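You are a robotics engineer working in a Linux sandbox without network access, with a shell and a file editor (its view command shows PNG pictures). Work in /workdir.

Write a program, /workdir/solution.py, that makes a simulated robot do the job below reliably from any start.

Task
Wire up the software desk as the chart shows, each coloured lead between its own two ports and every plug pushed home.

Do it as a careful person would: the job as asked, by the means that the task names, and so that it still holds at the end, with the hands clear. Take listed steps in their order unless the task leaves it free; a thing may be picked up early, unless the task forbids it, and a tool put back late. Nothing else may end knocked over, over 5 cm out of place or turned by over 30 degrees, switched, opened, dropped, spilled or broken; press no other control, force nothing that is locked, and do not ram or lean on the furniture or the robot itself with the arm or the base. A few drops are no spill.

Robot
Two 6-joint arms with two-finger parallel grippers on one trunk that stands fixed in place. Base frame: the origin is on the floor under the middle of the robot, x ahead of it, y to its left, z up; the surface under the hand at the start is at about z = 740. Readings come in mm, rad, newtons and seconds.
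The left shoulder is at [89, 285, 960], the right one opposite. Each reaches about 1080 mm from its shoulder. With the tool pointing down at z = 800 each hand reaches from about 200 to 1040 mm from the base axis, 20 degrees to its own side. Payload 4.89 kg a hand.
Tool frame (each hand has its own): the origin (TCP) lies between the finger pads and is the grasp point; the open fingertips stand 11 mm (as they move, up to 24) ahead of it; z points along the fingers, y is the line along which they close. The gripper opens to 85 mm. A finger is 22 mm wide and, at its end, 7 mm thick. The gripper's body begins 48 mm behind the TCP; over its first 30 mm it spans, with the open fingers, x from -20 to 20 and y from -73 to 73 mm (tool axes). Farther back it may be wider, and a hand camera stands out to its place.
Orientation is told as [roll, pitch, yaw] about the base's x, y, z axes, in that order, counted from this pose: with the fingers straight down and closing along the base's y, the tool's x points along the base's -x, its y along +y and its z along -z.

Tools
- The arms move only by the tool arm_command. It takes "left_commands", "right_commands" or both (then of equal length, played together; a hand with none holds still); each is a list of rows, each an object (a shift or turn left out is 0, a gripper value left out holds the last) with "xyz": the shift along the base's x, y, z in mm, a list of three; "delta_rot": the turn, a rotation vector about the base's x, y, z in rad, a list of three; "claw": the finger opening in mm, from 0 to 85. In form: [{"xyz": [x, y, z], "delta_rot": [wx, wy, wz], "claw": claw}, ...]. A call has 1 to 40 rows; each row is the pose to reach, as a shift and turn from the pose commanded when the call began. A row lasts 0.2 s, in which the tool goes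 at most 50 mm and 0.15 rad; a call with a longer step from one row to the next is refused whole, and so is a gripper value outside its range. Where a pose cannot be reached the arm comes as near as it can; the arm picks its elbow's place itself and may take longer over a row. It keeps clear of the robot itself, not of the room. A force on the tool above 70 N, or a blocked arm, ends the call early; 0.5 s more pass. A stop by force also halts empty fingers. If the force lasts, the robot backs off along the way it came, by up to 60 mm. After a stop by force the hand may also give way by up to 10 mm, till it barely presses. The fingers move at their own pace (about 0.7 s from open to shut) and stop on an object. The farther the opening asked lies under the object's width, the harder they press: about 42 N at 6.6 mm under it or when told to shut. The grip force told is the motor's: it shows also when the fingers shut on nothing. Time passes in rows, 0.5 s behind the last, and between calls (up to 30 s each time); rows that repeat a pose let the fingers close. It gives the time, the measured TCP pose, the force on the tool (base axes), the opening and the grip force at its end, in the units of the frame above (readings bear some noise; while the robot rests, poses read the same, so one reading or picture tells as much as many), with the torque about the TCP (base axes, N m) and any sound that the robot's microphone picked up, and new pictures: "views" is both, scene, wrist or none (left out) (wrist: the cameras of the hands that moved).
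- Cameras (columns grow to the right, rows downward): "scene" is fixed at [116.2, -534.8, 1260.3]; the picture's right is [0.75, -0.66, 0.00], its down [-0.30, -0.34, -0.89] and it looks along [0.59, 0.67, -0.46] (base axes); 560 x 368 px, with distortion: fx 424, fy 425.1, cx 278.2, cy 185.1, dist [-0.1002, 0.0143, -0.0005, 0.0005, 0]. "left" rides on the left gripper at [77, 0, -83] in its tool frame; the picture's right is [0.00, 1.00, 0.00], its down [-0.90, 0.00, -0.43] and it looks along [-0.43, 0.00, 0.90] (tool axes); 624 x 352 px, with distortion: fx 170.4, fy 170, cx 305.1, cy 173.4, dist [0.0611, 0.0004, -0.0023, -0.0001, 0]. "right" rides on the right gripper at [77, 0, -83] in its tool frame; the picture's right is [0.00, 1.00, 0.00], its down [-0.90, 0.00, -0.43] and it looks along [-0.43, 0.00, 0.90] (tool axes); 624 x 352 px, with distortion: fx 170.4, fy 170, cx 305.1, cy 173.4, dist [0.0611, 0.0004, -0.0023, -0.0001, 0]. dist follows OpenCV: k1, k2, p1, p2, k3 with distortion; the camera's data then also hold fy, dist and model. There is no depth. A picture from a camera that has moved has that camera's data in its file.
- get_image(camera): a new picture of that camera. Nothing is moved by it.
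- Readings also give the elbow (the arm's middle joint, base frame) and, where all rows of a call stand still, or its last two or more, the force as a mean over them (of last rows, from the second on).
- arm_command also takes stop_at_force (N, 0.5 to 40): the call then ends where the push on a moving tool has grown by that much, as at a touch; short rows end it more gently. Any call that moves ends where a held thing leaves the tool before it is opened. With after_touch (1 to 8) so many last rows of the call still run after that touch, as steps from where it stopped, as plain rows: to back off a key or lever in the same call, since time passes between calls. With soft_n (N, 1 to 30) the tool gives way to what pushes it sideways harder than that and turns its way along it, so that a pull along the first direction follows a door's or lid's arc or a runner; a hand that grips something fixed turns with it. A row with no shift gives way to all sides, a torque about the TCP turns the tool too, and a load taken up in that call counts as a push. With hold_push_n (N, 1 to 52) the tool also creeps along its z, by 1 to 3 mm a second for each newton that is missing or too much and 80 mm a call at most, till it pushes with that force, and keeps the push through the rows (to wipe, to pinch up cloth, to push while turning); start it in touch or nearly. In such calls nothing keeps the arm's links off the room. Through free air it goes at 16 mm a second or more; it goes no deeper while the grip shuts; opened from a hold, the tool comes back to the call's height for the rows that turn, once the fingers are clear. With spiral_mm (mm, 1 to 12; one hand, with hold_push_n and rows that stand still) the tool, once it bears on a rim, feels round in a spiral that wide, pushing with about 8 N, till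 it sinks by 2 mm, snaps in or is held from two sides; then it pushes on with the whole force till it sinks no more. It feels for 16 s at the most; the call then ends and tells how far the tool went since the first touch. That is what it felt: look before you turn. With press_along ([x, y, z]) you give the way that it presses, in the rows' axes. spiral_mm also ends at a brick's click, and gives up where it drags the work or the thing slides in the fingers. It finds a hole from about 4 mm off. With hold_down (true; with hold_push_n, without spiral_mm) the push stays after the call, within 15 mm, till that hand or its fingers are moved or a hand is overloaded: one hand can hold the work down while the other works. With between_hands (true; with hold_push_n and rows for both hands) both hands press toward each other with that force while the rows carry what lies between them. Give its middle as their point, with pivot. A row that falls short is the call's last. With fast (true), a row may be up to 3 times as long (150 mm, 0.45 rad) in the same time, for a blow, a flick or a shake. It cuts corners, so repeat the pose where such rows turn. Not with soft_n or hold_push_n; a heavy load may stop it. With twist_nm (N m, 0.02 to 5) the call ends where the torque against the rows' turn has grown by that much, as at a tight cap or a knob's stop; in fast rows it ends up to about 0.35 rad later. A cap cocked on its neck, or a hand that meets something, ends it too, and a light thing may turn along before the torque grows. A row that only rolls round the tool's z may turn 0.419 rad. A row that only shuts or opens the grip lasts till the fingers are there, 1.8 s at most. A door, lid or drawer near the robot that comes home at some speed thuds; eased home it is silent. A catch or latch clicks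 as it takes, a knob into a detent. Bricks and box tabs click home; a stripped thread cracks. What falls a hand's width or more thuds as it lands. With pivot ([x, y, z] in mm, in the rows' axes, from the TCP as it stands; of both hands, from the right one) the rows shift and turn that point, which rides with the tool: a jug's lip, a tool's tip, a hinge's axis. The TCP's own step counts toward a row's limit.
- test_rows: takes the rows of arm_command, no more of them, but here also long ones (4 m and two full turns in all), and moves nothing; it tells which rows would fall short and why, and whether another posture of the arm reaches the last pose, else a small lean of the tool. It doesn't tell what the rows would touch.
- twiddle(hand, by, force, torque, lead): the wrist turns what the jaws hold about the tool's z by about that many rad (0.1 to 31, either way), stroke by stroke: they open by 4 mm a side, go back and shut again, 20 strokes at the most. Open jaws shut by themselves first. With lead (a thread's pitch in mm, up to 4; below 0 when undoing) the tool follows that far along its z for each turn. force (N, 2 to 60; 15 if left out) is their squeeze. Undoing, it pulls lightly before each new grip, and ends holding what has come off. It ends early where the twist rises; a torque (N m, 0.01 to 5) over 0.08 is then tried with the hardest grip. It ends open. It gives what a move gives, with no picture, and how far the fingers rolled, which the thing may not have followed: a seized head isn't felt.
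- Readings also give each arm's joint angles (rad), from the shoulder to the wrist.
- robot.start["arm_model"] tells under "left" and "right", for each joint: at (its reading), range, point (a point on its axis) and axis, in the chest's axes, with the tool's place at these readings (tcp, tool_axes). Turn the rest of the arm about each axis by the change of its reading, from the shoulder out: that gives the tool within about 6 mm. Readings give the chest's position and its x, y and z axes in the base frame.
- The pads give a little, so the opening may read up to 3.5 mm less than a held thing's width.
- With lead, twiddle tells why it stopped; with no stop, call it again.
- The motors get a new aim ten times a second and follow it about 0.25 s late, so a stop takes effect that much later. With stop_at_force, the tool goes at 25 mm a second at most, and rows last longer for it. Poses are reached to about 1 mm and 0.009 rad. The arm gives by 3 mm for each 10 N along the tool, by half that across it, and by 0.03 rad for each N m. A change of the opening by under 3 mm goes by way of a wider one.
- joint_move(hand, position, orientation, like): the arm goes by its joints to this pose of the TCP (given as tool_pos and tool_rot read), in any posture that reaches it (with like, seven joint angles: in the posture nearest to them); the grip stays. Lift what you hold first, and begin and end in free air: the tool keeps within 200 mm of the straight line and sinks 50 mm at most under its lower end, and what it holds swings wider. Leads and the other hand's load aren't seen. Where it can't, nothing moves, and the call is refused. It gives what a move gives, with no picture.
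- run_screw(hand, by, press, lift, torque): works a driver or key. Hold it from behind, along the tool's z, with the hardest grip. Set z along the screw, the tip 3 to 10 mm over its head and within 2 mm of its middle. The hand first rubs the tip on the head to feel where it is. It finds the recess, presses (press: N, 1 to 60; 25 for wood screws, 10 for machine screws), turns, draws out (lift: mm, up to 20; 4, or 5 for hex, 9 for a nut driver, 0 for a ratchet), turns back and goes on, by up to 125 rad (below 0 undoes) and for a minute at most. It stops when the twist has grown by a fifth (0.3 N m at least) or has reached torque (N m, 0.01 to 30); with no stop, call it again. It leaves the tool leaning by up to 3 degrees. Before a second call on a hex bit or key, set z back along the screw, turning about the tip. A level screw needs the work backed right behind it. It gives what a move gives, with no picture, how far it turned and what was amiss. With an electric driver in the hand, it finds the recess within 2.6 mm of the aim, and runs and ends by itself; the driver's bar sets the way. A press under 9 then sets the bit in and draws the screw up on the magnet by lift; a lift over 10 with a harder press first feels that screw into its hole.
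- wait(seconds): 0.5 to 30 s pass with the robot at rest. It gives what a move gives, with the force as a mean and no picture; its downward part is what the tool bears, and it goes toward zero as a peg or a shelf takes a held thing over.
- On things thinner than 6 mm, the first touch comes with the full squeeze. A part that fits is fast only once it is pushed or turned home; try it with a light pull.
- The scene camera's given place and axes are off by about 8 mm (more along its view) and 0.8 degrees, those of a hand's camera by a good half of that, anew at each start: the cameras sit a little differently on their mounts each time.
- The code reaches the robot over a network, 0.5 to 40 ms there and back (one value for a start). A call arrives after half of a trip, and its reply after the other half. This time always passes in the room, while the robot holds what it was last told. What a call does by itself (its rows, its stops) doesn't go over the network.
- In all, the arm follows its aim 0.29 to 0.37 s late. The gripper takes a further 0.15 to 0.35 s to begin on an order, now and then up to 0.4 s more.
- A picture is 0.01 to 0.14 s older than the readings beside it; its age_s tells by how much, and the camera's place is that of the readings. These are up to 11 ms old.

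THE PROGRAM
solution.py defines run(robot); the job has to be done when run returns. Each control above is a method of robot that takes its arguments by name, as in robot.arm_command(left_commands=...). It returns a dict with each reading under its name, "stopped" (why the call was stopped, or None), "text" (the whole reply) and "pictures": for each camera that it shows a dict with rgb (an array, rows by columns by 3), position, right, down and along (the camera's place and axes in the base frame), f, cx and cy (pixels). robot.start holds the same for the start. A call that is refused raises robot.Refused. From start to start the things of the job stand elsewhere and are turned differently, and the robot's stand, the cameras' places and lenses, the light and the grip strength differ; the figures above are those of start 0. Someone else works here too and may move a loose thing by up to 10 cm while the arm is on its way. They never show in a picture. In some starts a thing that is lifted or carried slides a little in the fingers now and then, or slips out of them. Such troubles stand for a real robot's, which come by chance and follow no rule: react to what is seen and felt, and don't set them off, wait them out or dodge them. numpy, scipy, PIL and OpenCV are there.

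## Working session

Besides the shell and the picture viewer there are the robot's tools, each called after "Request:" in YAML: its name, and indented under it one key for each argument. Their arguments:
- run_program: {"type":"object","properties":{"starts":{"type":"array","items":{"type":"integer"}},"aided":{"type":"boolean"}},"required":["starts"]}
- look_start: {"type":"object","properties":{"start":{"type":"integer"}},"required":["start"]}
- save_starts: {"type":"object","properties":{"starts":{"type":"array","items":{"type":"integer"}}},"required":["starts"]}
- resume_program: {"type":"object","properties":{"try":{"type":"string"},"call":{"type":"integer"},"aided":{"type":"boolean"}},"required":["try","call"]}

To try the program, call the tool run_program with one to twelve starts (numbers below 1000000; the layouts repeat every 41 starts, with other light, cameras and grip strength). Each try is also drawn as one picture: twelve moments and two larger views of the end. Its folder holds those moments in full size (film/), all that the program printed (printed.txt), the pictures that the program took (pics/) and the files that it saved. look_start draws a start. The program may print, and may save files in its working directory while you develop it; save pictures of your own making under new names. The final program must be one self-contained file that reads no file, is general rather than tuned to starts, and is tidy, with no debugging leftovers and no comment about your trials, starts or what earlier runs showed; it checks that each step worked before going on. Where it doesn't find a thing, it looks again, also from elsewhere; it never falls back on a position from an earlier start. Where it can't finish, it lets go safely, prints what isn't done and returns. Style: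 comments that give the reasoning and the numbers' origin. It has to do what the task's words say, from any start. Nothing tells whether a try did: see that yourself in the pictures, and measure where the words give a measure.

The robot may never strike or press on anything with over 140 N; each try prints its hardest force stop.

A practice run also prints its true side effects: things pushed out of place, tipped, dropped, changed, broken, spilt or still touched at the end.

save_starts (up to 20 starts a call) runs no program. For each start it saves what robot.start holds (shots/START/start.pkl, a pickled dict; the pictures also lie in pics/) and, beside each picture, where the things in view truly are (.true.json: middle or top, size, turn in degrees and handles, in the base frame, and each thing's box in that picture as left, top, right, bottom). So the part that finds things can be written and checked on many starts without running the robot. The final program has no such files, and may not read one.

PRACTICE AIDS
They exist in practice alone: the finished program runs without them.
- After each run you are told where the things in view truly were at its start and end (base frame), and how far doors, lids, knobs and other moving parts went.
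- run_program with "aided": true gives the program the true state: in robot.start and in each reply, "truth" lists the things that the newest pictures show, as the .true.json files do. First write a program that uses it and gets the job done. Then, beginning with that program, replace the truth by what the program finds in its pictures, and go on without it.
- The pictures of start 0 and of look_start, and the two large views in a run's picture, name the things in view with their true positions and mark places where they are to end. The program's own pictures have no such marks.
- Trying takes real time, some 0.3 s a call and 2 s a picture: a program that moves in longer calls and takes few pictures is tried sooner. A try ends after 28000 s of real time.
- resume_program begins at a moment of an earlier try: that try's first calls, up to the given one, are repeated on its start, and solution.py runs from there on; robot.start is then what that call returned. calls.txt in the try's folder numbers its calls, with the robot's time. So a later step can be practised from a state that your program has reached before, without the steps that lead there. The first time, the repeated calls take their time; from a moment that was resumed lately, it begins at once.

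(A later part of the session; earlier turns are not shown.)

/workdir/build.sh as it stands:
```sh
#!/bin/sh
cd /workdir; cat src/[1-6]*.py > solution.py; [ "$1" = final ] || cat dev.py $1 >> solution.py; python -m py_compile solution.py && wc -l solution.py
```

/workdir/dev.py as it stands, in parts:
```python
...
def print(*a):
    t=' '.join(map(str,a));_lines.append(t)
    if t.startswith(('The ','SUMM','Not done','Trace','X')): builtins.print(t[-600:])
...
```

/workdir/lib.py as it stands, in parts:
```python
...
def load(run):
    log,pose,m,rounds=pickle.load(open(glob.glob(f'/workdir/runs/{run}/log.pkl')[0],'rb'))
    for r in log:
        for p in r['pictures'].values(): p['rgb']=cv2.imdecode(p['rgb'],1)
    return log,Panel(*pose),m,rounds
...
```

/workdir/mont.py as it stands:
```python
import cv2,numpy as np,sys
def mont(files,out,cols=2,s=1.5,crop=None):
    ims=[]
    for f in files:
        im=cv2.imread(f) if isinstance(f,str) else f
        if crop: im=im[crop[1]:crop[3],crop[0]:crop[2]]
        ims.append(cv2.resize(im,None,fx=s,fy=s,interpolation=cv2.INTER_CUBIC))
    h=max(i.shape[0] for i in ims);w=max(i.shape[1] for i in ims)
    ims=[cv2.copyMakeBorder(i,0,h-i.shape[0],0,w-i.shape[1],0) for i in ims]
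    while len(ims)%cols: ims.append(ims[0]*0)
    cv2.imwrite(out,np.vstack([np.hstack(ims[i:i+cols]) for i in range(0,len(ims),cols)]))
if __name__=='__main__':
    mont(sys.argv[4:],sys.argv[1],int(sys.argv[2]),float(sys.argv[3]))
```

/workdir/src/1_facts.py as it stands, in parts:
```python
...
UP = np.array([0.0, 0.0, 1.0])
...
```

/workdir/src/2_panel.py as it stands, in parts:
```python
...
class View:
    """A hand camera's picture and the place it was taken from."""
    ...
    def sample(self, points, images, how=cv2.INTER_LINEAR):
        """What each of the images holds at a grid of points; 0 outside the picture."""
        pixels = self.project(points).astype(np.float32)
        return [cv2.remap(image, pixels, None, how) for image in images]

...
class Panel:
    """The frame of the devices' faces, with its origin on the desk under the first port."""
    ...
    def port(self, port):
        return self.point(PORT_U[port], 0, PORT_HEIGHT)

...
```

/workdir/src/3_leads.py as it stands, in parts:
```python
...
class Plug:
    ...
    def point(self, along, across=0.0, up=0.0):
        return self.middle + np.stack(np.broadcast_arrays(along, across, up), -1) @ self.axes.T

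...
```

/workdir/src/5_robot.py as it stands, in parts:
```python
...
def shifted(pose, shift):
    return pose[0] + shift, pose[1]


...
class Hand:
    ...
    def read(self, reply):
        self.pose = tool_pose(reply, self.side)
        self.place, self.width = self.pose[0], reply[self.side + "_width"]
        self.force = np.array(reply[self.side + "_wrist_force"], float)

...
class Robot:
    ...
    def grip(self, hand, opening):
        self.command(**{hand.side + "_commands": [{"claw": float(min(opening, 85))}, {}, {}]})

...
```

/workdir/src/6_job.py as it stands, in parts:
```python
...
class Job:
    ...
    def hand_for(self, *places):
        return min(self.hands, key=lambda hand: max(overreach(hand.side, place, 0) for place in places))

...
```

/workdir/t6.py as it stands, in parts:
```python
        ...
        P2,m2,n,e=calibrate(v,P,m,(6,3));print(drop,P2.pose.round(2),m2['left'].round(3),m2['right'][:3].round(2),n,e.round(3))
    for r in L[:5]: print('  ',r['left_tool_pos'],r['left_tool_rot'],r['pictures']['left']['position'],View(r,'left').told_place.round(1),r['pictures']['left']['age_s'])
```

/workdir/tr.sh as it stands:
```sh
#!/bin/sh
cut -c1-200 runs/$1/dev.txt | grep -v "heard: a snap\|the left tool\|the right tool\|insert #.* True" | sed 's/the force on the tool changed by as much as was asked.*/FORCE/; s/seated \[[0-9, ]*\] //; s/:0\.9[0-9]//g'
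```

View /workdir/runs/018_start57/film.png

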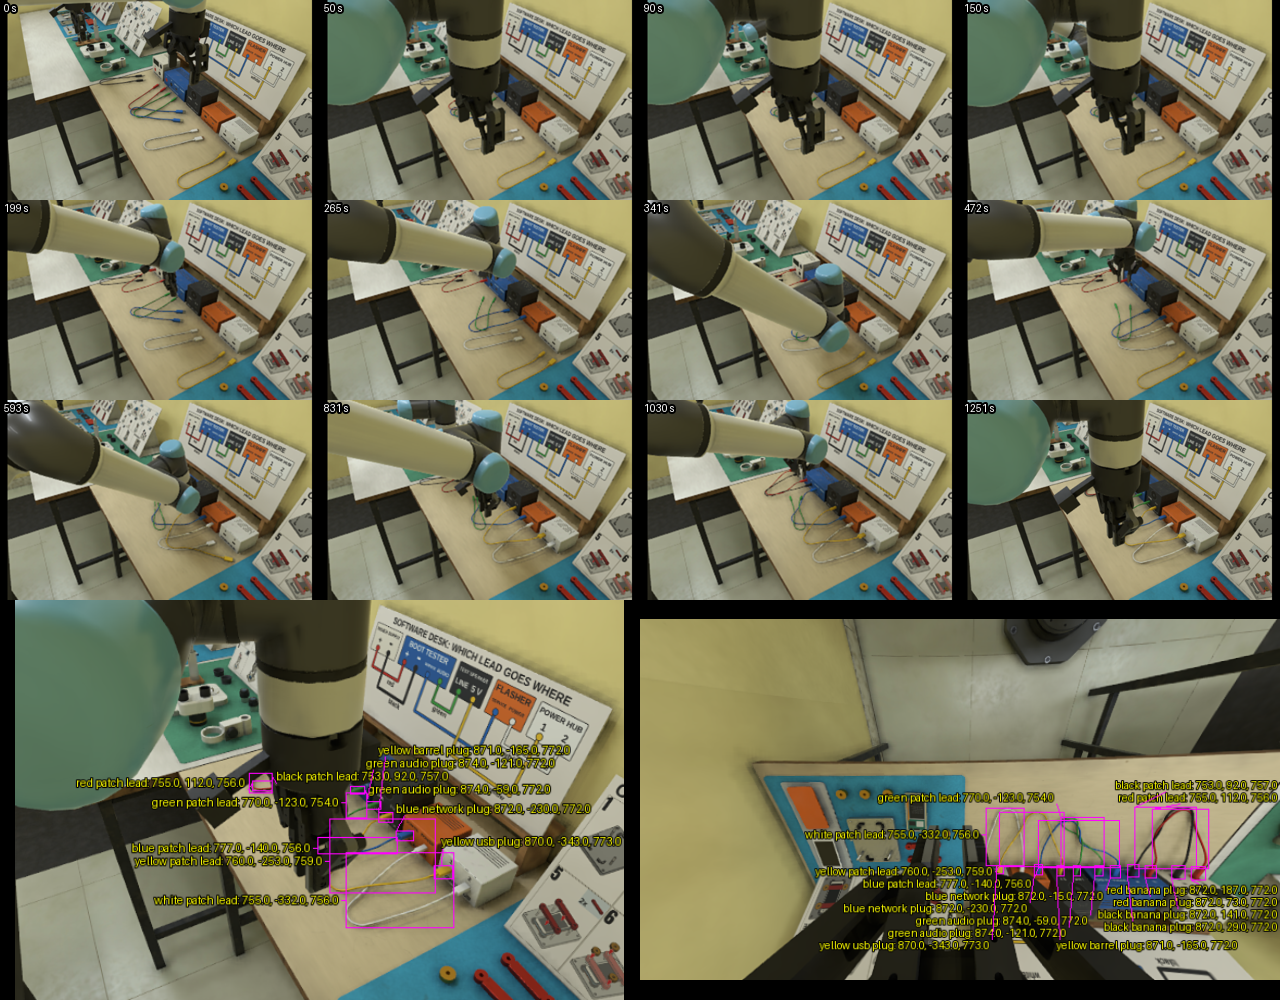

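```bash
cd /workdir && ls shots | tr '\n' ' '; cat > c1.py <<'E'
exec(open('lib.py').read())
import os
ims=[]
for s in range(20):
    st=pickle.load(open(f'shots/{s}/start.pkl','rb'))
    ds=sorted(glob.glob(f'runs/0*_start{s}/log.pkl'))
    if not ds: print('no run',s); continue
    pose=pickle.load(open(ds[-1],'rb'))[1]; P=Panel(*pose)
    p=st['pictures']['scene']
    v=View.__new__(View);v.picture=p;v.rgb=np.asarray(p['rgb']);v.place=np.array(p['position'],float);v.axes=np.array([p[n] for n in('right','down','along')],float).T
    u,h=np.meshgrid(np.arange(-80,660,2.3),np.arange(400,90,-2.3))
    im,=v.sample(P.point(u,-130-(h-90)*0.15,h),[v.rgb],cv2.INTER_CUBIC)
    im=im[:,:,::-1].copy();cv2.putText(im,str(s),(2,12),0,.45,(0,0,255),1);ims.append(im)
rows=[np.hstack(ims[i:i+4]) for i in range(0,len(ims)-3,4)]
cv2.imwrite('v/a.png',np.vstack(rows))
E
python c1.py
```

```text
0 1 10 11 12 13 14 15 16 17 18 19 2 3 4 5 6 7 8 9 
```

View /workdir/v/a.png

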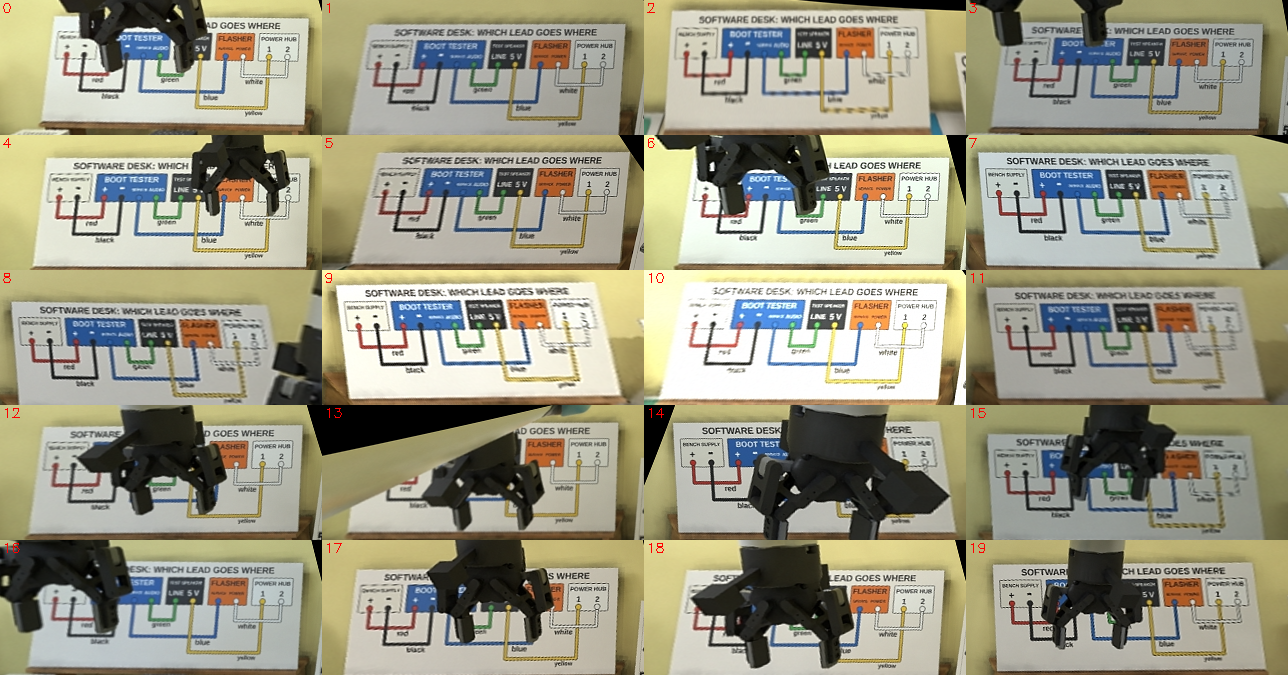

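```bash
cd /workdir && cat films.py; ./tr.sh 018_start18 | sed -n '/^#1[67]/,$p' | head -50; python films.py "[('018_start18',[10,11,12,13,14]),('018_start48',[9,10,11,12,13]),('018_start11',[10,11,12,13,14])]" 1.4 -90 90 260
```

```text
exec(open('lib.py').read())
# films.py "[(run,[rounds]),...]" scale u0 u1 o1
a=sys.argv;s=float(a[2]);u0,u1,o1=(int(x) for x in a[3:6]) if len(a)>3 else (-80,660,260)
ims=[]
for run,sel in eval(a[1]):
  log,P,m,rounds=load(run)
  for i in sel:
    if i>=len(rounds): break
    n=rounds[i][0];im,px=ortho(round_views(log,P,m,n),P,s,o1=o1,u0=u0,u1=u1)
    cv2.putText(im,'%s r%d'%(run[9:],i%len(rounds)),(5,im.shape[0]-6),0,.5,(255,0,255),1);ims.append(im)
mont(ims,'v/a.png',max(1,int(1900/ims[0].shape[1])),1)
#177 r10 t=677 loose 1:0.62 3:0.79
  connect 3 black left (-8,114,5) yaw 0 | gap 0.5 sweep None back 25.5 tilt 15 sw 0 open 20 cost 7.8
     #181 stopped in row 7 (left hand): FORCE
     #183 stopped in row 3 (left hand): FORCE
    take #184 True off [-1.5 -0.5  7.3] w 0.1 F [-2.4, -0.8, 7.3]
The black plug for tester -: the fingers closed on 0.1 mm.
#189 r11 t=713 loose 1:0.79 3:0.65
     #194 stopped in row 10 (left hand): FORCE
     #200 stopped in row 9 (left hand): FORCE
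     #206 stopped in row 10 (left hand): FORCE
  PART 3 (-2,106,24) None
#214 r12 t=770 loose 1:0.77 3:0.74
  connect 3 black left (11,100,6) yaw 18 DIP3| gap 0.5 sweep [  7. -21.] back 22.5 tilt 10 sw 0 open 16 cost 11.4
     #223 stopped in row 5 (left hand): FORCE
     #225 stopped in row 4 (left hand): FORCE
    take #226 True off [1.1 0.1 3.4] w 0.0 F [0.1, -0.2, 0.1]
The black plug for tester -: the fingers closed on 0.0 mm.
#231 r13 t=812 loose 1:0.80 3:0.81
     #236 stopped in row 10 (left hand): FORCE
     #242 stopped in row 9 (left hand): FORCE
     #249 stopped in row 9 (left hand): FORCE
  PART 3 (-24,108,24) None
#257 r14 t=868 loose 1:0.87 3:0.77
  connect 3 black left (-4,101,5) yaw 19 | gap 0.5 sweep [ 1. 12.] back 16.5 tilt 10 sw 0 open 20 cost 10.1
    take #267 True off [ 0.8 -2.2 -0.4] w 10.1 F [-0.3, 0.3, 2.6]
#276 r15 t=924 loose 1:0.85
  connect 1 black left (-44,97,5) yaw 46 | gap 0.5 sweep None back 19.5 tilt 10 sw 0 open 20 cost 0.5
    take #281 True off [0.6 0.  0.1] w 9.5 F [-0.4, -0.1, -0.3]
#291 r16 t=971 loose 
All twelve plugs are home.
SUMMARY seated 12 tries {3: 5} tows 2 pops 0 clock 977 real 1696 cpu 255
```

View /workdir/v/a.png

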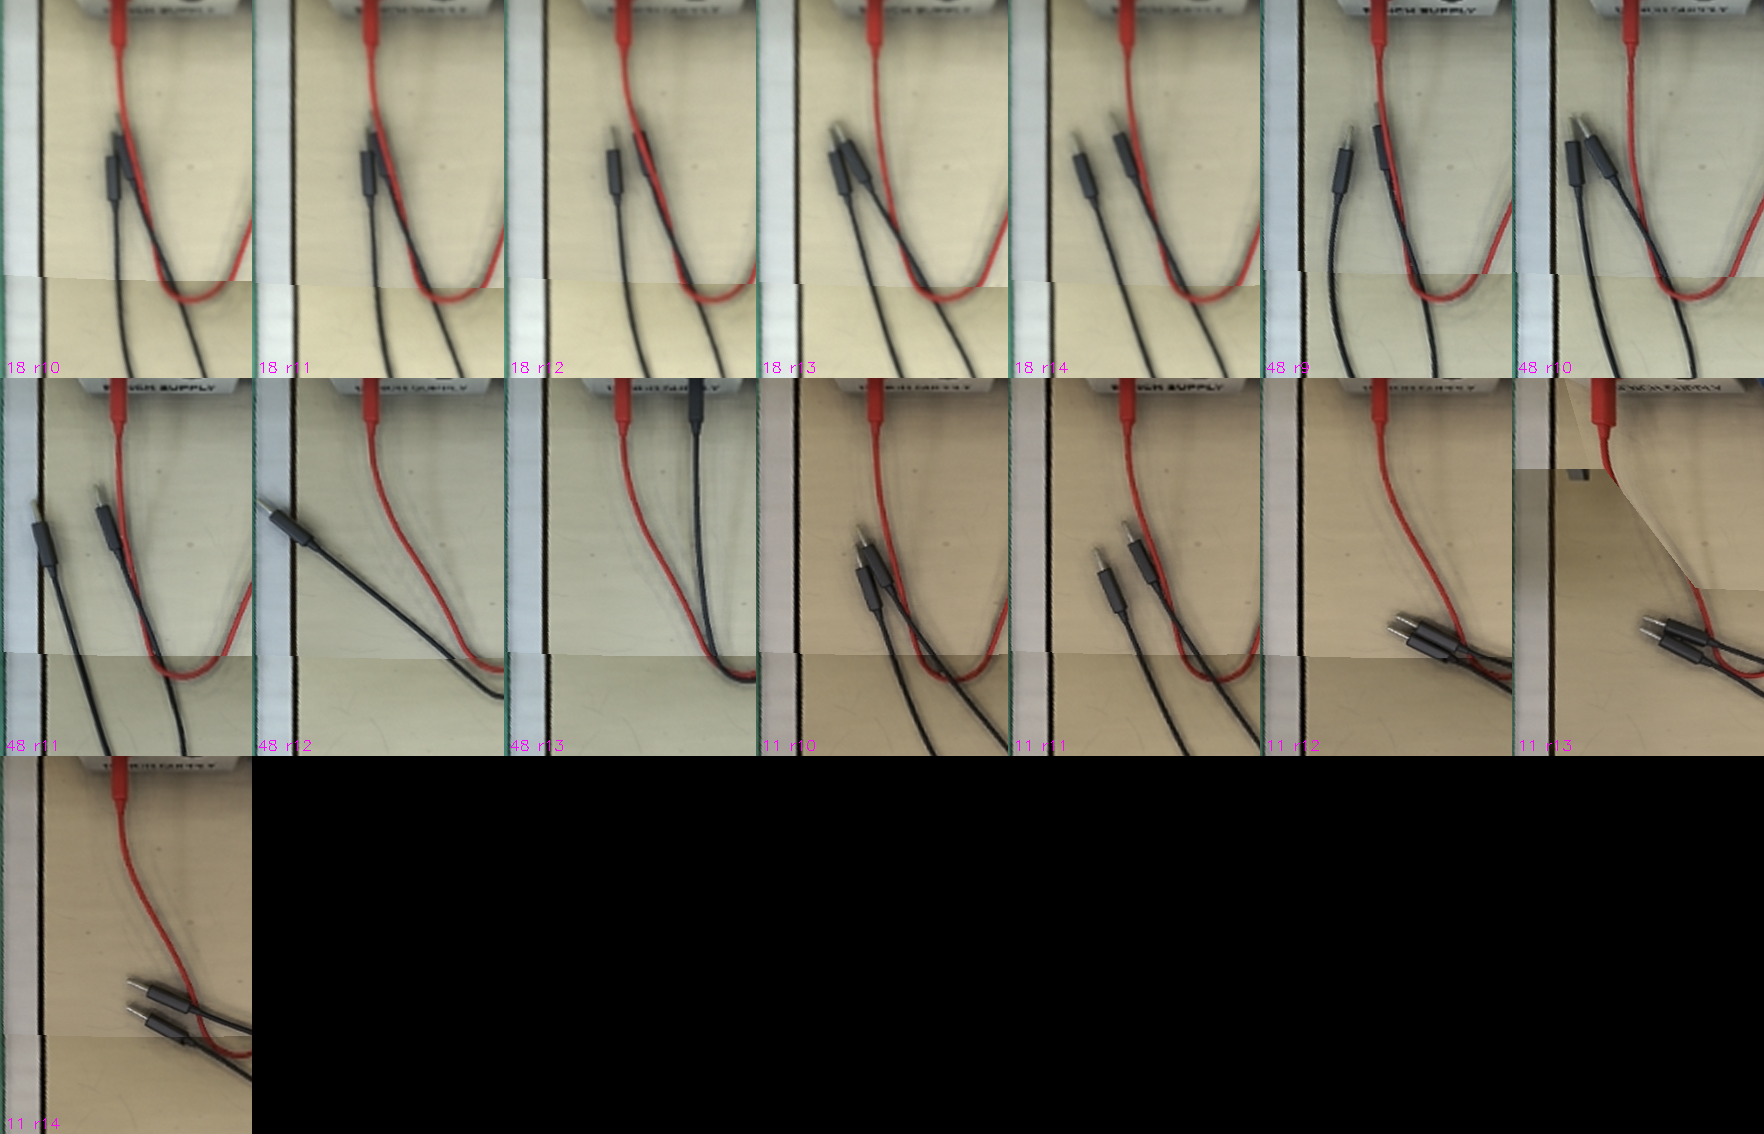

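```bash
cd /workdir && cat > inj.py <<'E'

# practice only: exercise the recovery steps
_ch=Job.choose
def _choose(j,ob):
    if not hasattr(j,'done_inj'): j.done_inj=set(); j.rng=np.random.default_rng(int(abs(j.panel.pose[1])*1000)); j.inj=None
    n=len(j.latched); j.inj=None
    if n>=3 and 'press' not in j.done_inj:
        j.done_inj.add('press'); p=int(j.rng.choice(sorted(j.latched))); j.latched.discard(p); print('  INJ press',p)
    elif n>=5 and 'unplug' not in j.done_inj:
        j.done_inj.add('unplug'); p=int(j.rng.choice(sorted(j.latched))); print('  INJ unplug',p)
        hand=j.hand_for(j.panel.port(p)); return p,hand,partial(j.unplug,hand,ob,p)
    elif n>=6 and 'slide' not in j.done_inj: j.inj='slide'
    elif n>=8 and 'drop' not in j.done_inj: j.inj='drop'
    return _ch(j,ob)
Job.choose=_choose
_ins=Job.insert
def _insert(j,hand,plug,port,ready):
    if j.inj=='slide':
        j.done_inj.add('slide'); j.inj=None
        off=j.rng.uniform(-4,4)*j.panel.inward-j.rng.uniform(2,6)*UP; print('  INJ slide',port,off.round(1)); ready=shifted(ready,off)
    if j.inj=='drop':
        j.done_inj.add('drop'); j.inj=None; print('  INJ drop',port)
        j.robot.grip(hand,30); j.robot.grip(hand,0)
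    return _ins(j,hand,plug,port,ready)
Job.insert=_insert
E
./build.sh inj.py
```

```text
1662 solution.py
```

Request:
run_program:
  starts: [42,44,45,49,50,51,53,55,60,82,54,56]
  aided: true

```text
start 42: the program ran to its end; ended at 1317 s after 343 calls; force stops 0; side effects: none; picture: runs/019_start42/film.png
truly, at the start (base frame, mm): red patch lead middle [679.0, 123.0, 743.0]; red banana plug middle [805.0, 117.0, 745.0], turned -103.0 degrees; red banana plug middle [795.0, 74.0, 745.0], turned -103.0 degrees; black patch lead middle [680.0, 311.0, 743.0]; black banana plug middle [803.0, 287.0, 745.0], turned -111.0 degrees; black banana plug middle [787.0, 246.0, 745.0], turned -111.0 degrees; blue patch lead middle [578.0, -79.0, 744.0]; blue network plug middle [689.0, -26.0, 745.0], turned -75.0 degrees; blue network plug middle [702.0, -68.0, 746.0], turned -77.0 degrees; green patch lead middle [608.0, 38.0, 742.0]; green audio plug middle [731.0, 55.0, 744.0], turned -93.0 degrees; green audio plug middle [729.0, 11.0, 744.0], turned -93.0 degrees; yellow patch lead middle [563.0, -220.0, 742.0]; yellow barrel plug middle [685.0, -233.0, 745.0], turned -106.0 degrees; yellow usb plug middle [672.0, -275.0, 744.0], turned -106.0 degrees; white patch lead middle [681.0, -116.0, 742.0]
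truly, at the end (base frame, mm): red patch lead middle [702.0, 229.0, 758.0]; red banana plug middle [822.0, 287.0, 772.0], turned -90.0 degrees; red banana plug middle [822.0, 173.0, 772.0], turned -90.0 degrees; black patch lead middle [702.0, 186.0, 756.0]; black banana plug middle [822.0, 241.0, 772.0], turned -90.0 degrees; black banana plug middle [822.0, 129.0, 772.0], turned -90.0 degrees; blue patch lead middle [715.0, -23.0, 758.0]; blue network plug middle [822.0, 85.0, 772.0], turned -89.0 degrees; blue network plug middle [823.0, -130.0, 772.0], turned -90.0 degrees; green patch lead middle [703.0, 11.0, 756.0]; green audio plug middle [823.0, 41.0, 772.0], turned -90.0 degrees; green audio plug middle [824.0, -21.0, 772.0], turned -90.0 degrees; yellow patch lead middle [712.0, -174.0, 757.0]; yellow barrel plug middle [820.0, -66.0, 772.0], turned -86.0 degrees; yellow usb plug middle [820.0, -243.0, 772.0], turned -89.0 degrees; white patch lead middle [709.0, -216.0, 755.0]
The green plug for speaker LINE: something was in the fingers' way.
The green plug for speaker LINE: something was in the fingers' way.
The blue plug for tester SERVICE: it slipped from the fingers.
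SUMMARY seated 12 tries {0: 3, 3: 3, 4: 2, 8: 2, 6: 3, 9: 4} tows 2 pops 2 clock 1317 real 2363 cpu 344

start 44: the program ran to its end; ended at 1391 s after 414 calls; force stops 0; side effects: none; picture: runs/019_start44/film.png
truly, at the start (base frame, mm): red patch lead middle [633.0, 115.0, 743.0]; red banana plug middle [756.0, 142.0, 745.0], turned -88.0 degrees; red banana plug middle [757.0, 98.0, 745.0], turned -87.0 degrees; black patch lead middle [703.0, 223.0, 743.0]; black banana plug middle [810.0, 288.0, 745.0], turned -68.0 degrees; black banana plug middle [826.0, 248.0, 745.0], turned -68.0 degrees; blue patch lead middle [634.0, -69.0, 744.0]; blue network plug middle [752.0, -26.0, 745.0], turned -76.0 degrees; blue network plug middle [755.0, -67.0, 745.0], turned -82.0 degrees; green patch lead middle [711.0, 73.0, 742.0]; green audio plug middle [836.0, 90.0, 744.0], turned -115.0 degrees; green audio plug middle [818.0, 50.0, 744.0], turned -115.0 degrees; yellow patch lead middle [678.0, -204.0, 742.0]; yellow barrel plug middle [801.0, -225.0, 745.0], turned -119.0 degrees; yellow usb plug middle [779.0, -263.0, 744.0], turned -119.0 degrees; white patch lead middle [609.0, -129.0, 743.0]
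truly, at the end (base frame, mm): red patch lead middle [752.0, 226.0, 757.0]; red banana plug middle [872.0, 287.0, 772.0], turned -90.0 degrees; red banana plug middle [872.0, 173.0, 772.0], turned -90.0 degrees; black patch lead middle [758.0, 211.0, 754.0]; black banana plug middle [872.0, 241.0, 772.0], turned -90.0 degrees; black banana plug middle [872.0, 129.0, 772.0], turned -91.0 degrees; blue patch lead middle [765.0, -24.0, 758.0]; blue network plug middle [873.0, 85.0, 772.0], turned -90.0 degrees; blue network plug middle [873.0, -130.0, 772.0], turned -90.0 degrees; green patch lead middle [764.0, -28.0, 756.0]; green audio plug middle [873.0, 41.0, 772.0], turned -90.0 degrees; green audio plug middle [873.0, -21.0, 772.0], turned -90.0 degrees; yellow patch lead middle [767.0, -180.0, 758.0]; yellow barrel plug middle [871.0, -65.0, 772.0], turned -90.0 degrees; yellow usb plug middle [870.0, -243.0, 772.0], turned -90.0 degrees; white patch lead middle [757.0, -225.0, 757.0]
The red plug for supply +: it slipped from the fingers.
The red plug for supply +: the fingers closed on 0.0 mm.
The red plug for supply +: the fingers closed on 0.0 mm.
The red plug for supply +: the fingers closed on 0.0 mm.
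SUMMARY seated 12 tries {0: 6, 2: 2, 1: 2, 3: 3, 5: 2, 9: 2} tows 1 pops 2 clock 1390 real 2446 cpu 336

start 45: the program ran to its end; ended at 1086 s after 288 calls; force stops 0; side effects: none; picture: runs/019_start45/film.png
truly, at the start (base frame, mm): red patch lead middle [544.0, 23.0, 743.0]; red banana plug middle [654.0, 84.0, 745.0], turned -71.0 degrees; red banana plug middle [668.0, 42.0, 745.0], turned -71.0 degrees; black patch lead middle [521.0, 186.0, 743.0]; black banana plug middle [646.0, 186.0, 745.0], turned -100.0 degrees; black banana plug middle [639.0, 143.0, 745.0], turned -100.0 degrees; blue patch lead middle [555.0, -200.0, 743.0]; blue network plug middle [666.0, -145.0, 745.0], turned -70.0 degrees; blue network plug middle [677.0, -187.0, 745.0], turned -77.0 degrees; green patch lead middle [588.0, -76.0, 742.0]; green audio plug middle [700.0, -21.0, 744.0], turned -74.0 degrees; green audio plug middle [712.0, -63.0, 744.0], turned -74.0 degrees; yellow patch lead middle [580.0, -318.0, 742.0]; yellow barrel plug middle [704.0, -319.0, 745.0], turned -124.0 degrees; yellow usb plug middle [679.0, -355.0, 744.0], turned -124.0 degrees; white patch lead middle [497.0, -282.0, 742.0]
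truly, at the end (base frame, mm): red patch lead middle [652.0, 130.0, 756.0]; red banana plug middle [772.0, 187.0, 772.0], turned -90.0 degrees; red banana plug middle [772.0, 73.0, 772.0], turned -90.0 degrees; black patch lead middle [652.0, 83.0, 758.0]; black banana plug middle [772.0, 141.0, 772.0], turned -90.0 degrees; black banana plug middle [772.0, 29.0, 772.0], turned -90.0 degrees; blue patch lead middle [665.0, -122.0, 759.0]; blue network plug middle [773.0, -15.0, 772.0], turned -90.0 degrees; blue network plug middle [773.0, -230.0, 772.0], turned -90.0 degrees; green patch lead middle [653.0, -92.0, 756.0]; green audio plug middle [773.0, -59.0, 772.0], turned -90.0 degrees; green audio plug middle [774.0, -121.0, 772.0], turned -90.0 degrees; yellow patch lead middle [671.0, -286.0, 760.0]; yellow barrel plug middle [771.0, -165.0, 772.0], turned -89.0 degrees; yellow usb plug middle [771.0, -343.0, 772.0], turned -90.0 degrees; white patch lead middle [656.0, -327.0, 758.0]
The yellow plug for hub 1: it slipped from the fingers.
SUMMARY seated 12 tries {0: 3, 3: 2, 10: 3} tows 1 pops 1 clock 1085 real 2027 cpu 313

start 49: the program ran to its end; ended at 1192 s after 312 calls; force stops 0; side effects: none; picture: runs/019_start49/film.png
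truly, at the start (base frame, mm): red patch lead middle [634.0, 240.0, 743.0]; red banana plug middle [759.0, 244.0, 745.0], turned -99.0 degrees; red banana plug middle [753.0, 200.0, 745.0], turned -99.0 degrees; black patch lead middle [633.0, 346.0, 743.0]; black banana plug middle [748.0, 395.0, 745.0], turned -77.0 degrees; black banana plug middle [758.0, 352.0, 745.0], turned -77.0 degrees; blue patch lead middle [682.0, 99.0, 743.0]; blue network plug middle [799.0, 57.0, 745.0], turned -121.0 degrees; blue network plug middle [776.0, 20.0, 745.0], turned -121.0 degrees; green patch lead middle [677.0, 175.0, 742.0]; green audio plug middle [801.0, 164.0, 744.0], turned -104.0 degrees; green audio plug middle [790.0, 121.0, 744.0], turned -106.0 degrees; yellow patch lead middle [681.0, -188.0, 742.0]; yellow barrel plug middle [797.0, -151.0, 745.0], turned -83.0 degrees; yellow usb plug middle [802.0, -194.0, 744.0], turned -83.0 degrees; white patch lead middle [699.0, -73.0, 742.0]
truly, at the end (base frame, mm): red patch lead middle [752.0, 333.0, 757.0]; red banana plug middle [872.0, 387.0, 772.0], turned -90.0 degrees; red banana plug middle [872.0, 273.0, 772.0], turned -90.0 degrees; black patch lead middle [752.0, 286.0, 756.0]; black banana plug middle [872.0, 341.0, 772.0], turned -90.0 degrees; black banana plug middle [872.0, 229.0, 772.0], turned -90.0 degrees; blue patch lead middle [765.0, 79.0, 758.0]; blue network plug middle [873.0, 185.0, 772.0], turned -90.0 degrees; blue network plug middle [873.0, -30.0, 772.0], turned -90.0 degrees; green patch lead middle [753.0, 112.0, 756.0]; green audio plug middle [874.0, 141.0, 772.0], turned -90.0 degrees; green audio plug middle [873.0, 79.0, 772.0], turned -90.0 degrees; yellow patch lead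 middle [763.0, -74.0, 756.0]; yellow barrel plug middle [870.0, 34.0, 771.0], turned -87.0 degrees; yellow usb plug middle [870.0, -143.0, 772.0], turned -90.0 degrees; white patch lead middle [757.0, -120.0, 758.0]
The black plug for supply -: it slipped from the fingers.
SUMMARY seated 12 tries {1: 2, 3: 2, 4: 2, 8: 3, 5: 3, 9: 2} tows 0 pops 2 clock 1191 real 2223 cpu 298

start 50: the program ran to its end; ended at 1331 s after 353 calls; force stops 1, the hardest at 70 N; side effects: none; picture: runs/019_start50/film.png
truly, at the start (base frame, mm): red patch lead middle [593.0, 115.0, 743.0]; red banana plug middle [698.0, 184.0, 745.0], turned -67.0 degrees; red banana plug middle [715.0, 144.0, 745.0], turned -67.0 degrees; black patch lead middle [516.0, 262.0, 743.0]; black banana plug middle [641.0, 262.0, 745.0], turned -100.0 degrees; black banana plug middle [633.0, 219.0, 745.0], turned -100.0 degrees; blue patch lead middle [573.0, -7.0, 744.0]; blue network plug middle [694.0, -34.0, 745.0], turned -114.0 degrees; blue network plug middle [676.0, -75.0, 746.0], turned -111.0 degrees; green patch lead middle [615.0, -14.0, 743.0]; green audio plug middle [707.0, 68.0, 744.0], turned -61.0 degrees; green audio plug middle [732.0, 29.0, 744.0], turned -59.0 degrees; yellow patch lead middle [640.0, -304.0, 742.0]; yellow barrel plug middle [761.0, -291.0, 745.0], turned -94.0 degrees; yellow usb plug middle [757.0, -335.0, 744.0], turned -94.0 degrees; white patch lead middle [520.0, -144.0, 742.0]
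truly, at the end (base frame, mm): red patch lead middle [652.0, 228.0, 758.0]; red banana plug middle [772.0, 287.0, 772.0], turned -90.0 degrees; red banana plug middle [772.0, 173.0, 772.0], turned -90.0 degrees; black patch lead middle [652.0, 185.0, 756.0]; black banana plug middle [772.0, 241.0, 772.0], turned -90.0 degrees; black banana plug middle [772.0, 129.0, 772.0], turned -90.0 degrees; blue patch lead middle [665.0, -21.0, 758.0]; blue network plug middle [772.0, 85.0, 772.0], turned -90.0 degrees; blue network plug middle [773.0, -130.0, 772.0], turned -90.0 degrees; green patch lead middle [653.0, 7.0, 755.0]; green audio plug middle [773.0, 41.0, 772.0], turned -90.0 degrees; green audio plug middle [773.0, -21.0, 772.0], turned -90.0 degrees; yellow patch lead middle [672.0, -185.0, 757.0]; yellow barrel plug middle [771.0, -65.0, 772.0], turned -89.0 degrees; yellow usb plug middle [771.0, -243.0, 772.0], turned -90.0 degrees; white patch lead middle [655.0, -230.0, 756.0]
The yellow plug for hub 1: the fingers closed on 2.1 mm.
The yellow plug for hub 1: it slipped from the fingers.
SUMMARY seated 12 tries {2: 2, 1: 2, 3: 3, 4: 2, 10: 4} tows 2 pops 1 clock 1331 real 2481 cpu 397

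start 51: the program ran to its end; ended at 1331 s after 329 calls; force stops 0; side effects: none; picture: runs/019_start51/film.png
truly, at the start (base frame, mm): red patch lead middle [630.0, 190.0, 743.0]; red banana plug middle [754.0, 171.0, 745.0], turned -109.0 degrees; red banana plug middle [740.0, 129.0, 745.0], turned -109.0 degrees; black patch lead middle [656.0, 272.0, 743.0]; black banana plug middle [780.0, 288.0, 745.0], turned -93.0 degrees; black banana plug middle [778.0, 244.0, 745.0], turned -93.0 degrees; blue patch lead middle [627.0, -44.0, 743.0]; blue network plug middle [748.0, -19.0, 745.0], turned -89.0 degrees; blue network plug middle [749.0, -64.0, 745.0], turned -89.0 degrees; green patch lead middle [585.0, 49.0, 742.0]; green audio plug middle [703.0, 87.0, 744.0], turned -82.0 degrees; green audio plug middle [709.0, 43.0, 744.0], turned -82.0 degrees; yellow patch lead middle [668.0, -236.0, 742.0]; yellow barrel plug middle [789.0, -220.0, 745.0], turned -94.0 degrees; yellow usb plug middle [786.0, -264.0, 744.0], turned -93.0 degrees; white patch lead middle [623.0, -239.0, 744.0]
truly, at the end (base frame, mm): red patch lead middle [704.0, 217.0, 759.0]; red banana plug middle [823.0, 287.0, 772.0], turned -90.0 degrees; red banana plug middle [822.0, 173.0, 772.0], turned -90.0 degrees; black patch lead middle [704.0, 201.0, 757.0]; black banana plug middle [822.0, 241.0, 772.0], turned -90.0 degrees; black banana plug middle [822.0, 129.0, 772.0], turned -90.0 degrees; blue patch lead middle [715.0, -23.0, 757.0]; blue network plug middle [822.0, 85.0, 772.0], turned -90.0 degrees; blue network plug middle [823.0, -130.0, 772.0], turned -90.0 degrees; green patch lead middle [703.0, 7.0, 755.0]; green audio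 plug middle [824.0, 41.0, 772.0], turned -90.0 degrees; green audio plug middle [823.0, -21.0, 772.0], turned -90.0 degrees; yellow patch lead middle [715.0, -176.0, 760.0]; yellow barrel plug middle [821.0, -65.0, 772.0], turned -89.0 degrees; yellow usb plug middle [820.0, -243.0, 772.0], turned -90.0 degrees; white patch lead middle [707.0, -225.0, 757.0]
The red plug for supply +: it slipped from the fingers.
SUMMARY seated 12 tries {0: 4, 1: 2, 4: 2, 10: 2, 9: 2} tows 2 pops 1 clock 1331 real 2504 cpu 434

start 53: the program ran to its end; ended at 2407 s after 650 calls; force stops 0; side effects: none; picture: runs/019_start53/film.png
truly, at the start (base frame, mm): red patch lead middle [618.0, 11.0, 743.0]; red banana plug middle [726.0, 43.0, 745.0], turned -96.0 degrees; red banana plug middle [754.0, -7.0, 745.0], turned -87.0 degrees; black patch lead middle [471.0, 41.0, 743.0]; black banana plug middle [581.0, 100.0, 745.0], turned -70.0 degrees; black banana plug middle [596.0, 61.0, 745.0], turned -75.0 degrees; blue patch lead middle [575.0, -39.0, 746.0]; blue network plug middle [688.0, -90.0, 745.0], turned -121.0 degrees; blue network plug middle [661.0, -125.0, 745.0], turned -124.0 degrees; green patch lead middle [545.0, -8.0, 743.0]; green audio plug middle [672.0, -5.0, 744.0], turned -96.0 degrees; green audio plug middle [660.0, -42.0, 745.0], turned -94.0 degrees; yellow patch lead middle [631.0, -302.0, 742.0]; yellow barrel plug middle [752.0, -302.0, 745.0], turned -101.0 degrees; yellow usb plug middle [744.0, -345.0, 744.0], turned -101.0 degrees; white patch lead middle [526.0, -189.0, 742.0]
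truly, at the end (base frame, mm): red patch lead middle [652.0, 179.0, 756.0]; red banana plug middle [772.0, 237.0, 772.0], turned -90.0 degrees; red banana plug middle [772.0, 123.0, 772.0], turned -90.0 degrees; black patch lead middle [652.0, 137.0, 758.0]; black banana plug middle [772.0, 191.0, 772.0], turned -90.0 degrees; black banana plug middle [772.0, 79.0, 772.0], turned -90.0 degrees; blue patch lead middle [657.0, -110.0, 760.0]; blue network plug middle [762.0, -18.0, 755.0], turned -86.0 degrees; blue network plug middle [772.0, -180.0, 772.0], turned -91.0 degrees; green patch lead middle [698.0, -104.0, 769.0]; green audio plug middle [772.0, -9.0, 772.0], turned 90.0 degrees; green audio plug middle [773.0, -71.0, 772.0], turned 90.0 degrees; yellow patch lead middle [659.0, -204.0, 757.0]; yellow barrel plug middle [771.0, -115.0, 772.0], turned -90.0 degrees; yellow usb plug middle [770.0, -293.0, 772.0], turned -90.0 degrees; white patch lead middle [655.0, -282.0, 757.0]
The green plug for speaker LINE: the fingers closed on 0.0 mm.
The green plug for tester AUDIO: it slipped from the fingers.
The blue plug for tester SERVICE: the fingers closed on 17.4 mm.
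The blue plug for tester SERVICE: the fingers closed on 17.2 mm.
The blue plug for tester SERVICE: the fingers closed on 17.2 mm.
The blue plug for tester SERVICE: the fingers closed on 17.2 mm.
The green plug for tester AUDIO: the fingers closed on 0.1 mm.
Not done: blue to tester SERVICE.
SUMMARY seated 11 tries {0: 3, 2: 2, 3: 2, 4: 12, 5: 10, 6: 6} tows 3 pops 8 clock 2406 real 3975 cpu 648

start 55: the program ran to its end; ended at 1059 s after 281 calls; force stops 0; side effects: none; picture: runs/019_start55/film.png
truly, at the start (base frame, mm): red patch lead middle [682.0, 61.0, 743.0]; red banana plug middle [779.0, 139.0, 745.0], turned -64.0 degrees; red banana plug middle [801.0, 101.0, 745.0], turned -61.0 degrees; black patch lead middle [673.0, 232.0, 743.0]; black banana plug middle [798.0, 244.0, 745.0], turned -95.0 degrees; black banana plug middle [794.0, 200.0, 745.0], turned -95.0 degrees; blue patch lead middle [586.0, -70.0, 743.0]; blue network plug middle [684.0, 5.0, 745.0], turned -63.0 degrees; blue network plug middle [704.0, -34.0, 745.0], turned -63.0 degrees; green patch lead middle [669.0, 81.0, 745.0]; green audio plug middle [787.0, 43.0, 745.0], turned -118.0 degrees; green audio plug middle [768.0, 4.0, 745.0], turned -116.0 degrees; yellow patch lead middle [683.0, -201.0, 742.0]; yellow barrel plug middle [801.0, -231.0, 745.0], turned -115.0 degrees; yellow usb plug middle [782.0, -271.0, 744.0], turned -115.0 degrees; white patch lead middle [678.0, -68.0, 746.0]
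truly, at the end (base frame, mm): red patch lead middle [702.0, 278.0, 758.0]; red banana plug middle [822.0, 337.0, 772.0], turned -90.0 degrees; red banana plug middle [822.0, 223.0, 772.0], turned -90.0 degrees; black patch lead middle [702.0, 240.0, 757.0]; black banana plug middle [822.0, 291.0, 772.0], turned -90.0 degrees; black banana plug middle [822.0, 179.0, 772.0], turned -90.0 degrees; blue patch lead middle [714.0, 28.0, 760.0]; blue network plug middle [823.0, 135.0, 772.0], turned -90.0 degrees; blue network plug middle [823.0, -80.0, 772.0], turned -90.0 degrees; green patch lead middle [703.0, 56.0, 756.0]; green audio plug middle [823.0, 91.0, 772.0], turned -90.0 degrees; green audio plug middle [823.0, 29.0, 772.0], turned -90.0 degrees; yellow patch lead middle [711.0, -119.0, 759.0]; yellow barrel plug middle [821.0, -15.0, 772.0], turned -90.0 degrees; yellow usb plug middle [821.0, -193.0, 772.0], turned -90.0 degrees; white patch lead middle [710.0, -158.0, 760.0]
The blue plug for tester SERVICE: it slipped from the fingers.
SUMMARY seated 12 tries {3: 4, 4: 2} tows 0 pops 1 clock 1058 real 1894 cpu 263

start 60: the program ran to its end; ended at 1101 s after 307 calls; force stops 0; side effects: none; picture: runs/019_start60/film.png
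truly, at the start (base frame, mm): red patch lead middle [623.0, 155.0, 743.0]; red banana plug middle [739.0, 106.0, 745.0], turned -123.0 degrees; red banana plug middle [715.0, 69.0, 745.0], turned -123.0 degrees; black patch lead middle [588.0, 247.0, 743.0]; black banana plug middle [713.0, 238.0, 745.0], turned -104.0 degrees; black banana plug middle [703.0, 196.0, 745.0], turned -104.0 degrees; blue patch lead middle [543.0, -96.0, 743.0]; blue network plug middle [667.0, -98.0, 745.0], turned -101.0 degrees; blue network plug middle [658.0, -141.0, 745.0], turned -101.0 degrees; green patch lead middle [600.0, 7.0, 742.0]; green audio plug middle [723.0, -5.0, 744.0], turned -106.0 degrees; green audio plug middle [711.0, -47.0, 744.0], turned -106.0 degrees; yellow patch lead middle [507.0, -347.0, 742.0]; yellow barrel plug middle [622.0, -308.0, 745.0], turned -82.0 degrees; yellow usb plug middle [628.0, -352.0, 744.0], turned -82.0 degrees; white patch lead middle [633.0, -259.0, 742.0]
truly, at the end (base frame, mm): red patch lead middle [657.0, 163.0, 757.0]; red banana plug middle [772.0, 237.0, 772.0], turned -90.0 degrees; red banana plug middle [772.0, 123.0, 772.0], turned -90.0 degrees; black patch lead middle [652.0, 139.0, 758.0]; black banana plug middle [772.0, 191.0, 772.0], turned -90.0 degrees; black banana plug middle [772.0, 79.0, 772.0], turned -90.0 degrees; blue patch lead middle [665.0, -72.0, 758.0]; blue network plug middle [773.0, 35.0, 772.0], turned -90.0 degrees; blue network plug middle [773.0, -180.0, 772.0], turned -90.0 degrees; green patch lead middle [653.0, -40.0, 756.0]; green audio plug middle [773.0, -9.0, 772.0], turned -90.0 degrees; green audio plug middle [774.0, -71.0, 772.0], turned -90.0 degrees; yellow patch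 lead middle [661.0, -210.0, 757.0]; yellow barrel plug middle [771.0, -115.0, 772.0], turned -90.0 degrees; yellow usb plug middle [771.0, -293.0, 772.0], turned -90.0 degrees; white patch lead middle [669.0, -243.0, 757.0]
The black plug for supply -: something was in the fingers' way.
The blue plug for tester SERVICE: it slipped from the fingers.
SUMMARY seated 12 tries {0: 4, 1: 3, 4: 2} tows 0 pops 1 clock 1100 real 2020 cpu 269

start 82: the program ran to its end; ended at 1067 s after 284 calls; force stops 0; side effects: none; picture: runs/019_start82/film.png
truly, at the start (base frame, mm): red patch lead middle [548.0, 211.0, 743.0]; red banana plug middle [673.0, 229.0, 745.0], turned -92.0 degrees; red banana plug middle [671.0, 185.0, 745.0], turned -92.0 degrees; black patch lead middle [603.0, 356.0, 743.0]; black banana plug middle [728.0, 365.0, 745.0], turned -96.0 degrees; black banana plug middle [723.0, 322.0, 745.0], turned -96.0 degrees; blue patch lead middle [587.0, -9.0, 743.0]; blue network plug middle [700.0, 41.0, 745.0], turned -76.0 degrees; blue network plug middle [710.0, -2.0, 745.0], turned -76.0 degrees; green patch lead middle [568.0, 136.0, 742.0]; green audio plug middle [692.0, 141.0, 744.0], turned -98.0 degrees; green audio plug middle [686.0, 97.0, 744.0], turned -98.0 degrees; yellow patch lead middle [567.0, -236.0, 742.0]; yellow barrel plug middle [682.0, -210.0, 745.0], turned -86.0 degrees; yellow usb plug middle [691.0, -246.0, 744.0], turned -93.0 degrees; white patch lead middle [642.0, -130.0, 742.0]
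truly, at the end (base frame, mm): red patch lead middle [653.0, 270.0, 758.0]; red banana plug middle [772.0, 337.0, 772.0], turned -90.0 degrees; red banana plug middle [772.0, 223.0, 772.0], turned -90.0 degrees; black patch lead middle [654.0, 250.0, 756.0]; black banana plug middle [772.0, 291.0, 772.0], turned -90.0 degrees; black banana plug middle [772.0, 179.0, 772.0], turned -90.0 degrees; blue patch lead middle [665.0, 29.0, 757.0]; blue network plug middle [773.0, 135.0, 772.0], turned -90.0 degrees; blue network plug middle [773.0, -80.0, 772.0], turned -90.0 degrees; green patch lead middle [653.0, 59.0, 756.0]; green audio plug middle [773.0, 91.0, 772.0], turned -90.0 degrees; green audio plug middle [773.0, 29.0, 772.0], turned -90.0 degrees; yellow patch lead middle [663.0, -119.0, 754.0]; yellow barrel plug middle [771.0, -15.0, 771.0], turned -90.0 degrees; yellow usb plug middle [771.0, -193.0, 772.0], turned -90.0 degrees; white patch lead middle [667.0, -186.0, 759.0]
The green plug for tester AUDIO: it slipped from the fingers.
SUMMARY seated 12 tries {1: 2, 3: 3, 8: 2, 5: 2} tows 0 pops 1 clock 1067 real 1895 cpu 269

start 54: the program ran to its end; ended at 1039 s after 273 calls; force stops 0; side effects: none; picture: runs/019_start54/film.png
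truly, at the start (base frame, mm): red patch lead middle [569.0, 141.0, 743.0]; red banana plug middle [692.0, 166.0, 745.0], turned -89.0 degrees; red banana plug middle [693.0, 122.0, 745.0], turned -89.0 degrees; black patch lead middle [575.0, 273.0, 743.0]; black banana plug middle [699.0, 294.0, 745.0], turned -91.0 degrees; black banana plug middle [699.0, 250.0, 745.0], turned -91.0 degrees; blue patch lead middle [588.0, 4.0, 743.0]; blue network plug middle [711.0, -13.0, 745.0], turned -109.0 degrees; blue network plug middle [697.0, -54.0, 745.0], turned -109.0 degrees; green patch lead middle [615.0, 71.0, 742.0]; green audio plug middle [737.0, 91.0, 744.0], turned -90.0 degrees; green audio plug middle [737.0, 47.0, 744.0], turned -90.0 degrees; yellow patch lead middle [615.0, -262.0, 742.0]; yellow barrel plug middle [730.0, -223.0, 745.0], turned -82.0 degrees; yellow usb plug middle [736.0, -267.0, 744.0], turned -82.0 degrees; white patch lead middle [538.0, -88.0, 742.0]
truly, at the end (base frame, mm): red patch lead middle [655.0, 212.0, 755.0]; red banana plug middle [772.0, 287.0, 772.0], turned -90.0 degrees; red banana plug middle [772.0, 173.0, 772.0], turned -90.0 degrees; black patch lead middle [653.0, 192.0, 757.0]; black banana plug middle [772.0, 241.0, 772.0], turned -90.0 degrees; black banana plug middle [772.0, 129.0, 772.0], turned -90.0 degrees; blue patch lead middle [665.0, -22.0, 757.0]; blue network plug middle [773.0, 85.0, 772.0], turned -90.0 degrees; blue network plug middle [773.0, -130.0, 772.0], turned -90.0 degrees; green patch lead middle [654.0, 0.0, 755.0]; green audio plug middle [774.0, 41.0, 772.0], turned -90.0 degrees; green audio plug middle [773.0, -21.0, 772.0], turned -90.0 degrees; yellow patch lead middle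 [659.0, -154.0, 757.0]; yellow barrel plug middle [771.0, -65.0, 772.0], turned -90.0 degrees; yellow usb plug middle [771.0, -243.0, 772.0], turned -90.0 degrees; white patch lead middle [655.0, -229.0, 754.0]
The yellow plug for speaker 5V: it slipped from the fingers.
SUMMARY seated 12 tries {2: 2, 8: 3, 7: 2} tows 0 pops 1 clock 1038 real 1938 cpu 277

start 56: the program ran to its end; ended at 1361 s after 369 calls; force stops 0; side effects: none; picture: runs/019_start56/film.png
truly, at the start (base frame, mm): red patch lead middle [668.0, 107.0, 743.0]; red banana plug middle [793.0, 122.0, 745.0], turned -93.0 degrees; red banana plug middle [790.0, 78.0, 745.0], turned -93.0 degrees; black patch lead middle [650.0, 280.0, 743.0]; black banana plug middle [774.0, 250.0, 745.0], turned -118.0 degrees; black banana plug middle [753.0, 211.0, 745.0], turned -118.0 degrees; blue patch lead middle [673.0, -83.0, 744.0]; blue network plug middle [794.0, -81.0, 746.0], turned -93.0 degrees; blue network plug middle [793.0, -97.0, 745.0], turned -91.0 degrees; green patch lead middle [690.0, -44.0, 744.0]; green audio plug middle [775.0, 34.0, 744.0], turned -67.0 degrees; green audio plug middle [815.0, 0.0, 744.0], turned -63.0 degrees; yellow patch lead middle [726.0, -369.0, 742.0]; yellow barrel plug middle [827.0, -323.0, 745.0], turned -58.0 degrees; yellow usb plug middle [850.0, -360.0, 744.0], turned -58.0 degrees; white patch lead middle [604.0, -230.0, 742.0]
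truly, at the end (base frame, mm): red patch lead middle [753.0, 173.0, 757.0]; red banana plug middle [872.0, 237.0, 772.0], turned -90.0 degrees; red banana plug middle [872.0, 123.0, 772.0], turned -90.0 degrees; black patch lead middle [755.0, 152.0, 756.0]; black banana plug middle [872.0, 191.0, 772.0], turned -90.0 degrees; black banana plug middle [872.0, 79.0, 772.0], turned -90.0 degrees; blue patch lead middle [764.0, -72.0, 758.0]; blue network plug middle [873.0, 35.0, 772.0], turned -90.0 degrees; blue network plug middle [873.0, -180.0, 772.0], turned -90.0 degrees; green patch lead middle [753.0, -38.0, 755.0]; green audio plug middle [873.0, -9.0, 772.0], turned -90.0 degrees; green audio plug middle [874.0, -71.0, 772.0], turned -90.0 degrees; yellow patch lead middle [761.0, -192.0, 756.0]; yellow barrel plug middle [871.0, -115.0, 772.0], turned -90.0 degrees; yellow usb plug middle [871.0, -292.0, 772.0], turned -90.0 degrees; white patch lead middle [755.0, -286.0, 756.0]
The white plug for hub 2: it slipped from the fingers.
The blue plug for tester SERVICE: something was in the fingers' way.
The blue plug for tester SERVICE: the fingers closed on 0.0 mm.
SUMMARY seated 12 tries {0: 2, 2: 2, 3: 3, 4: 5, 11: 2} tows 2 pops 1 clock 1360 real 2487 cpu 402
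```

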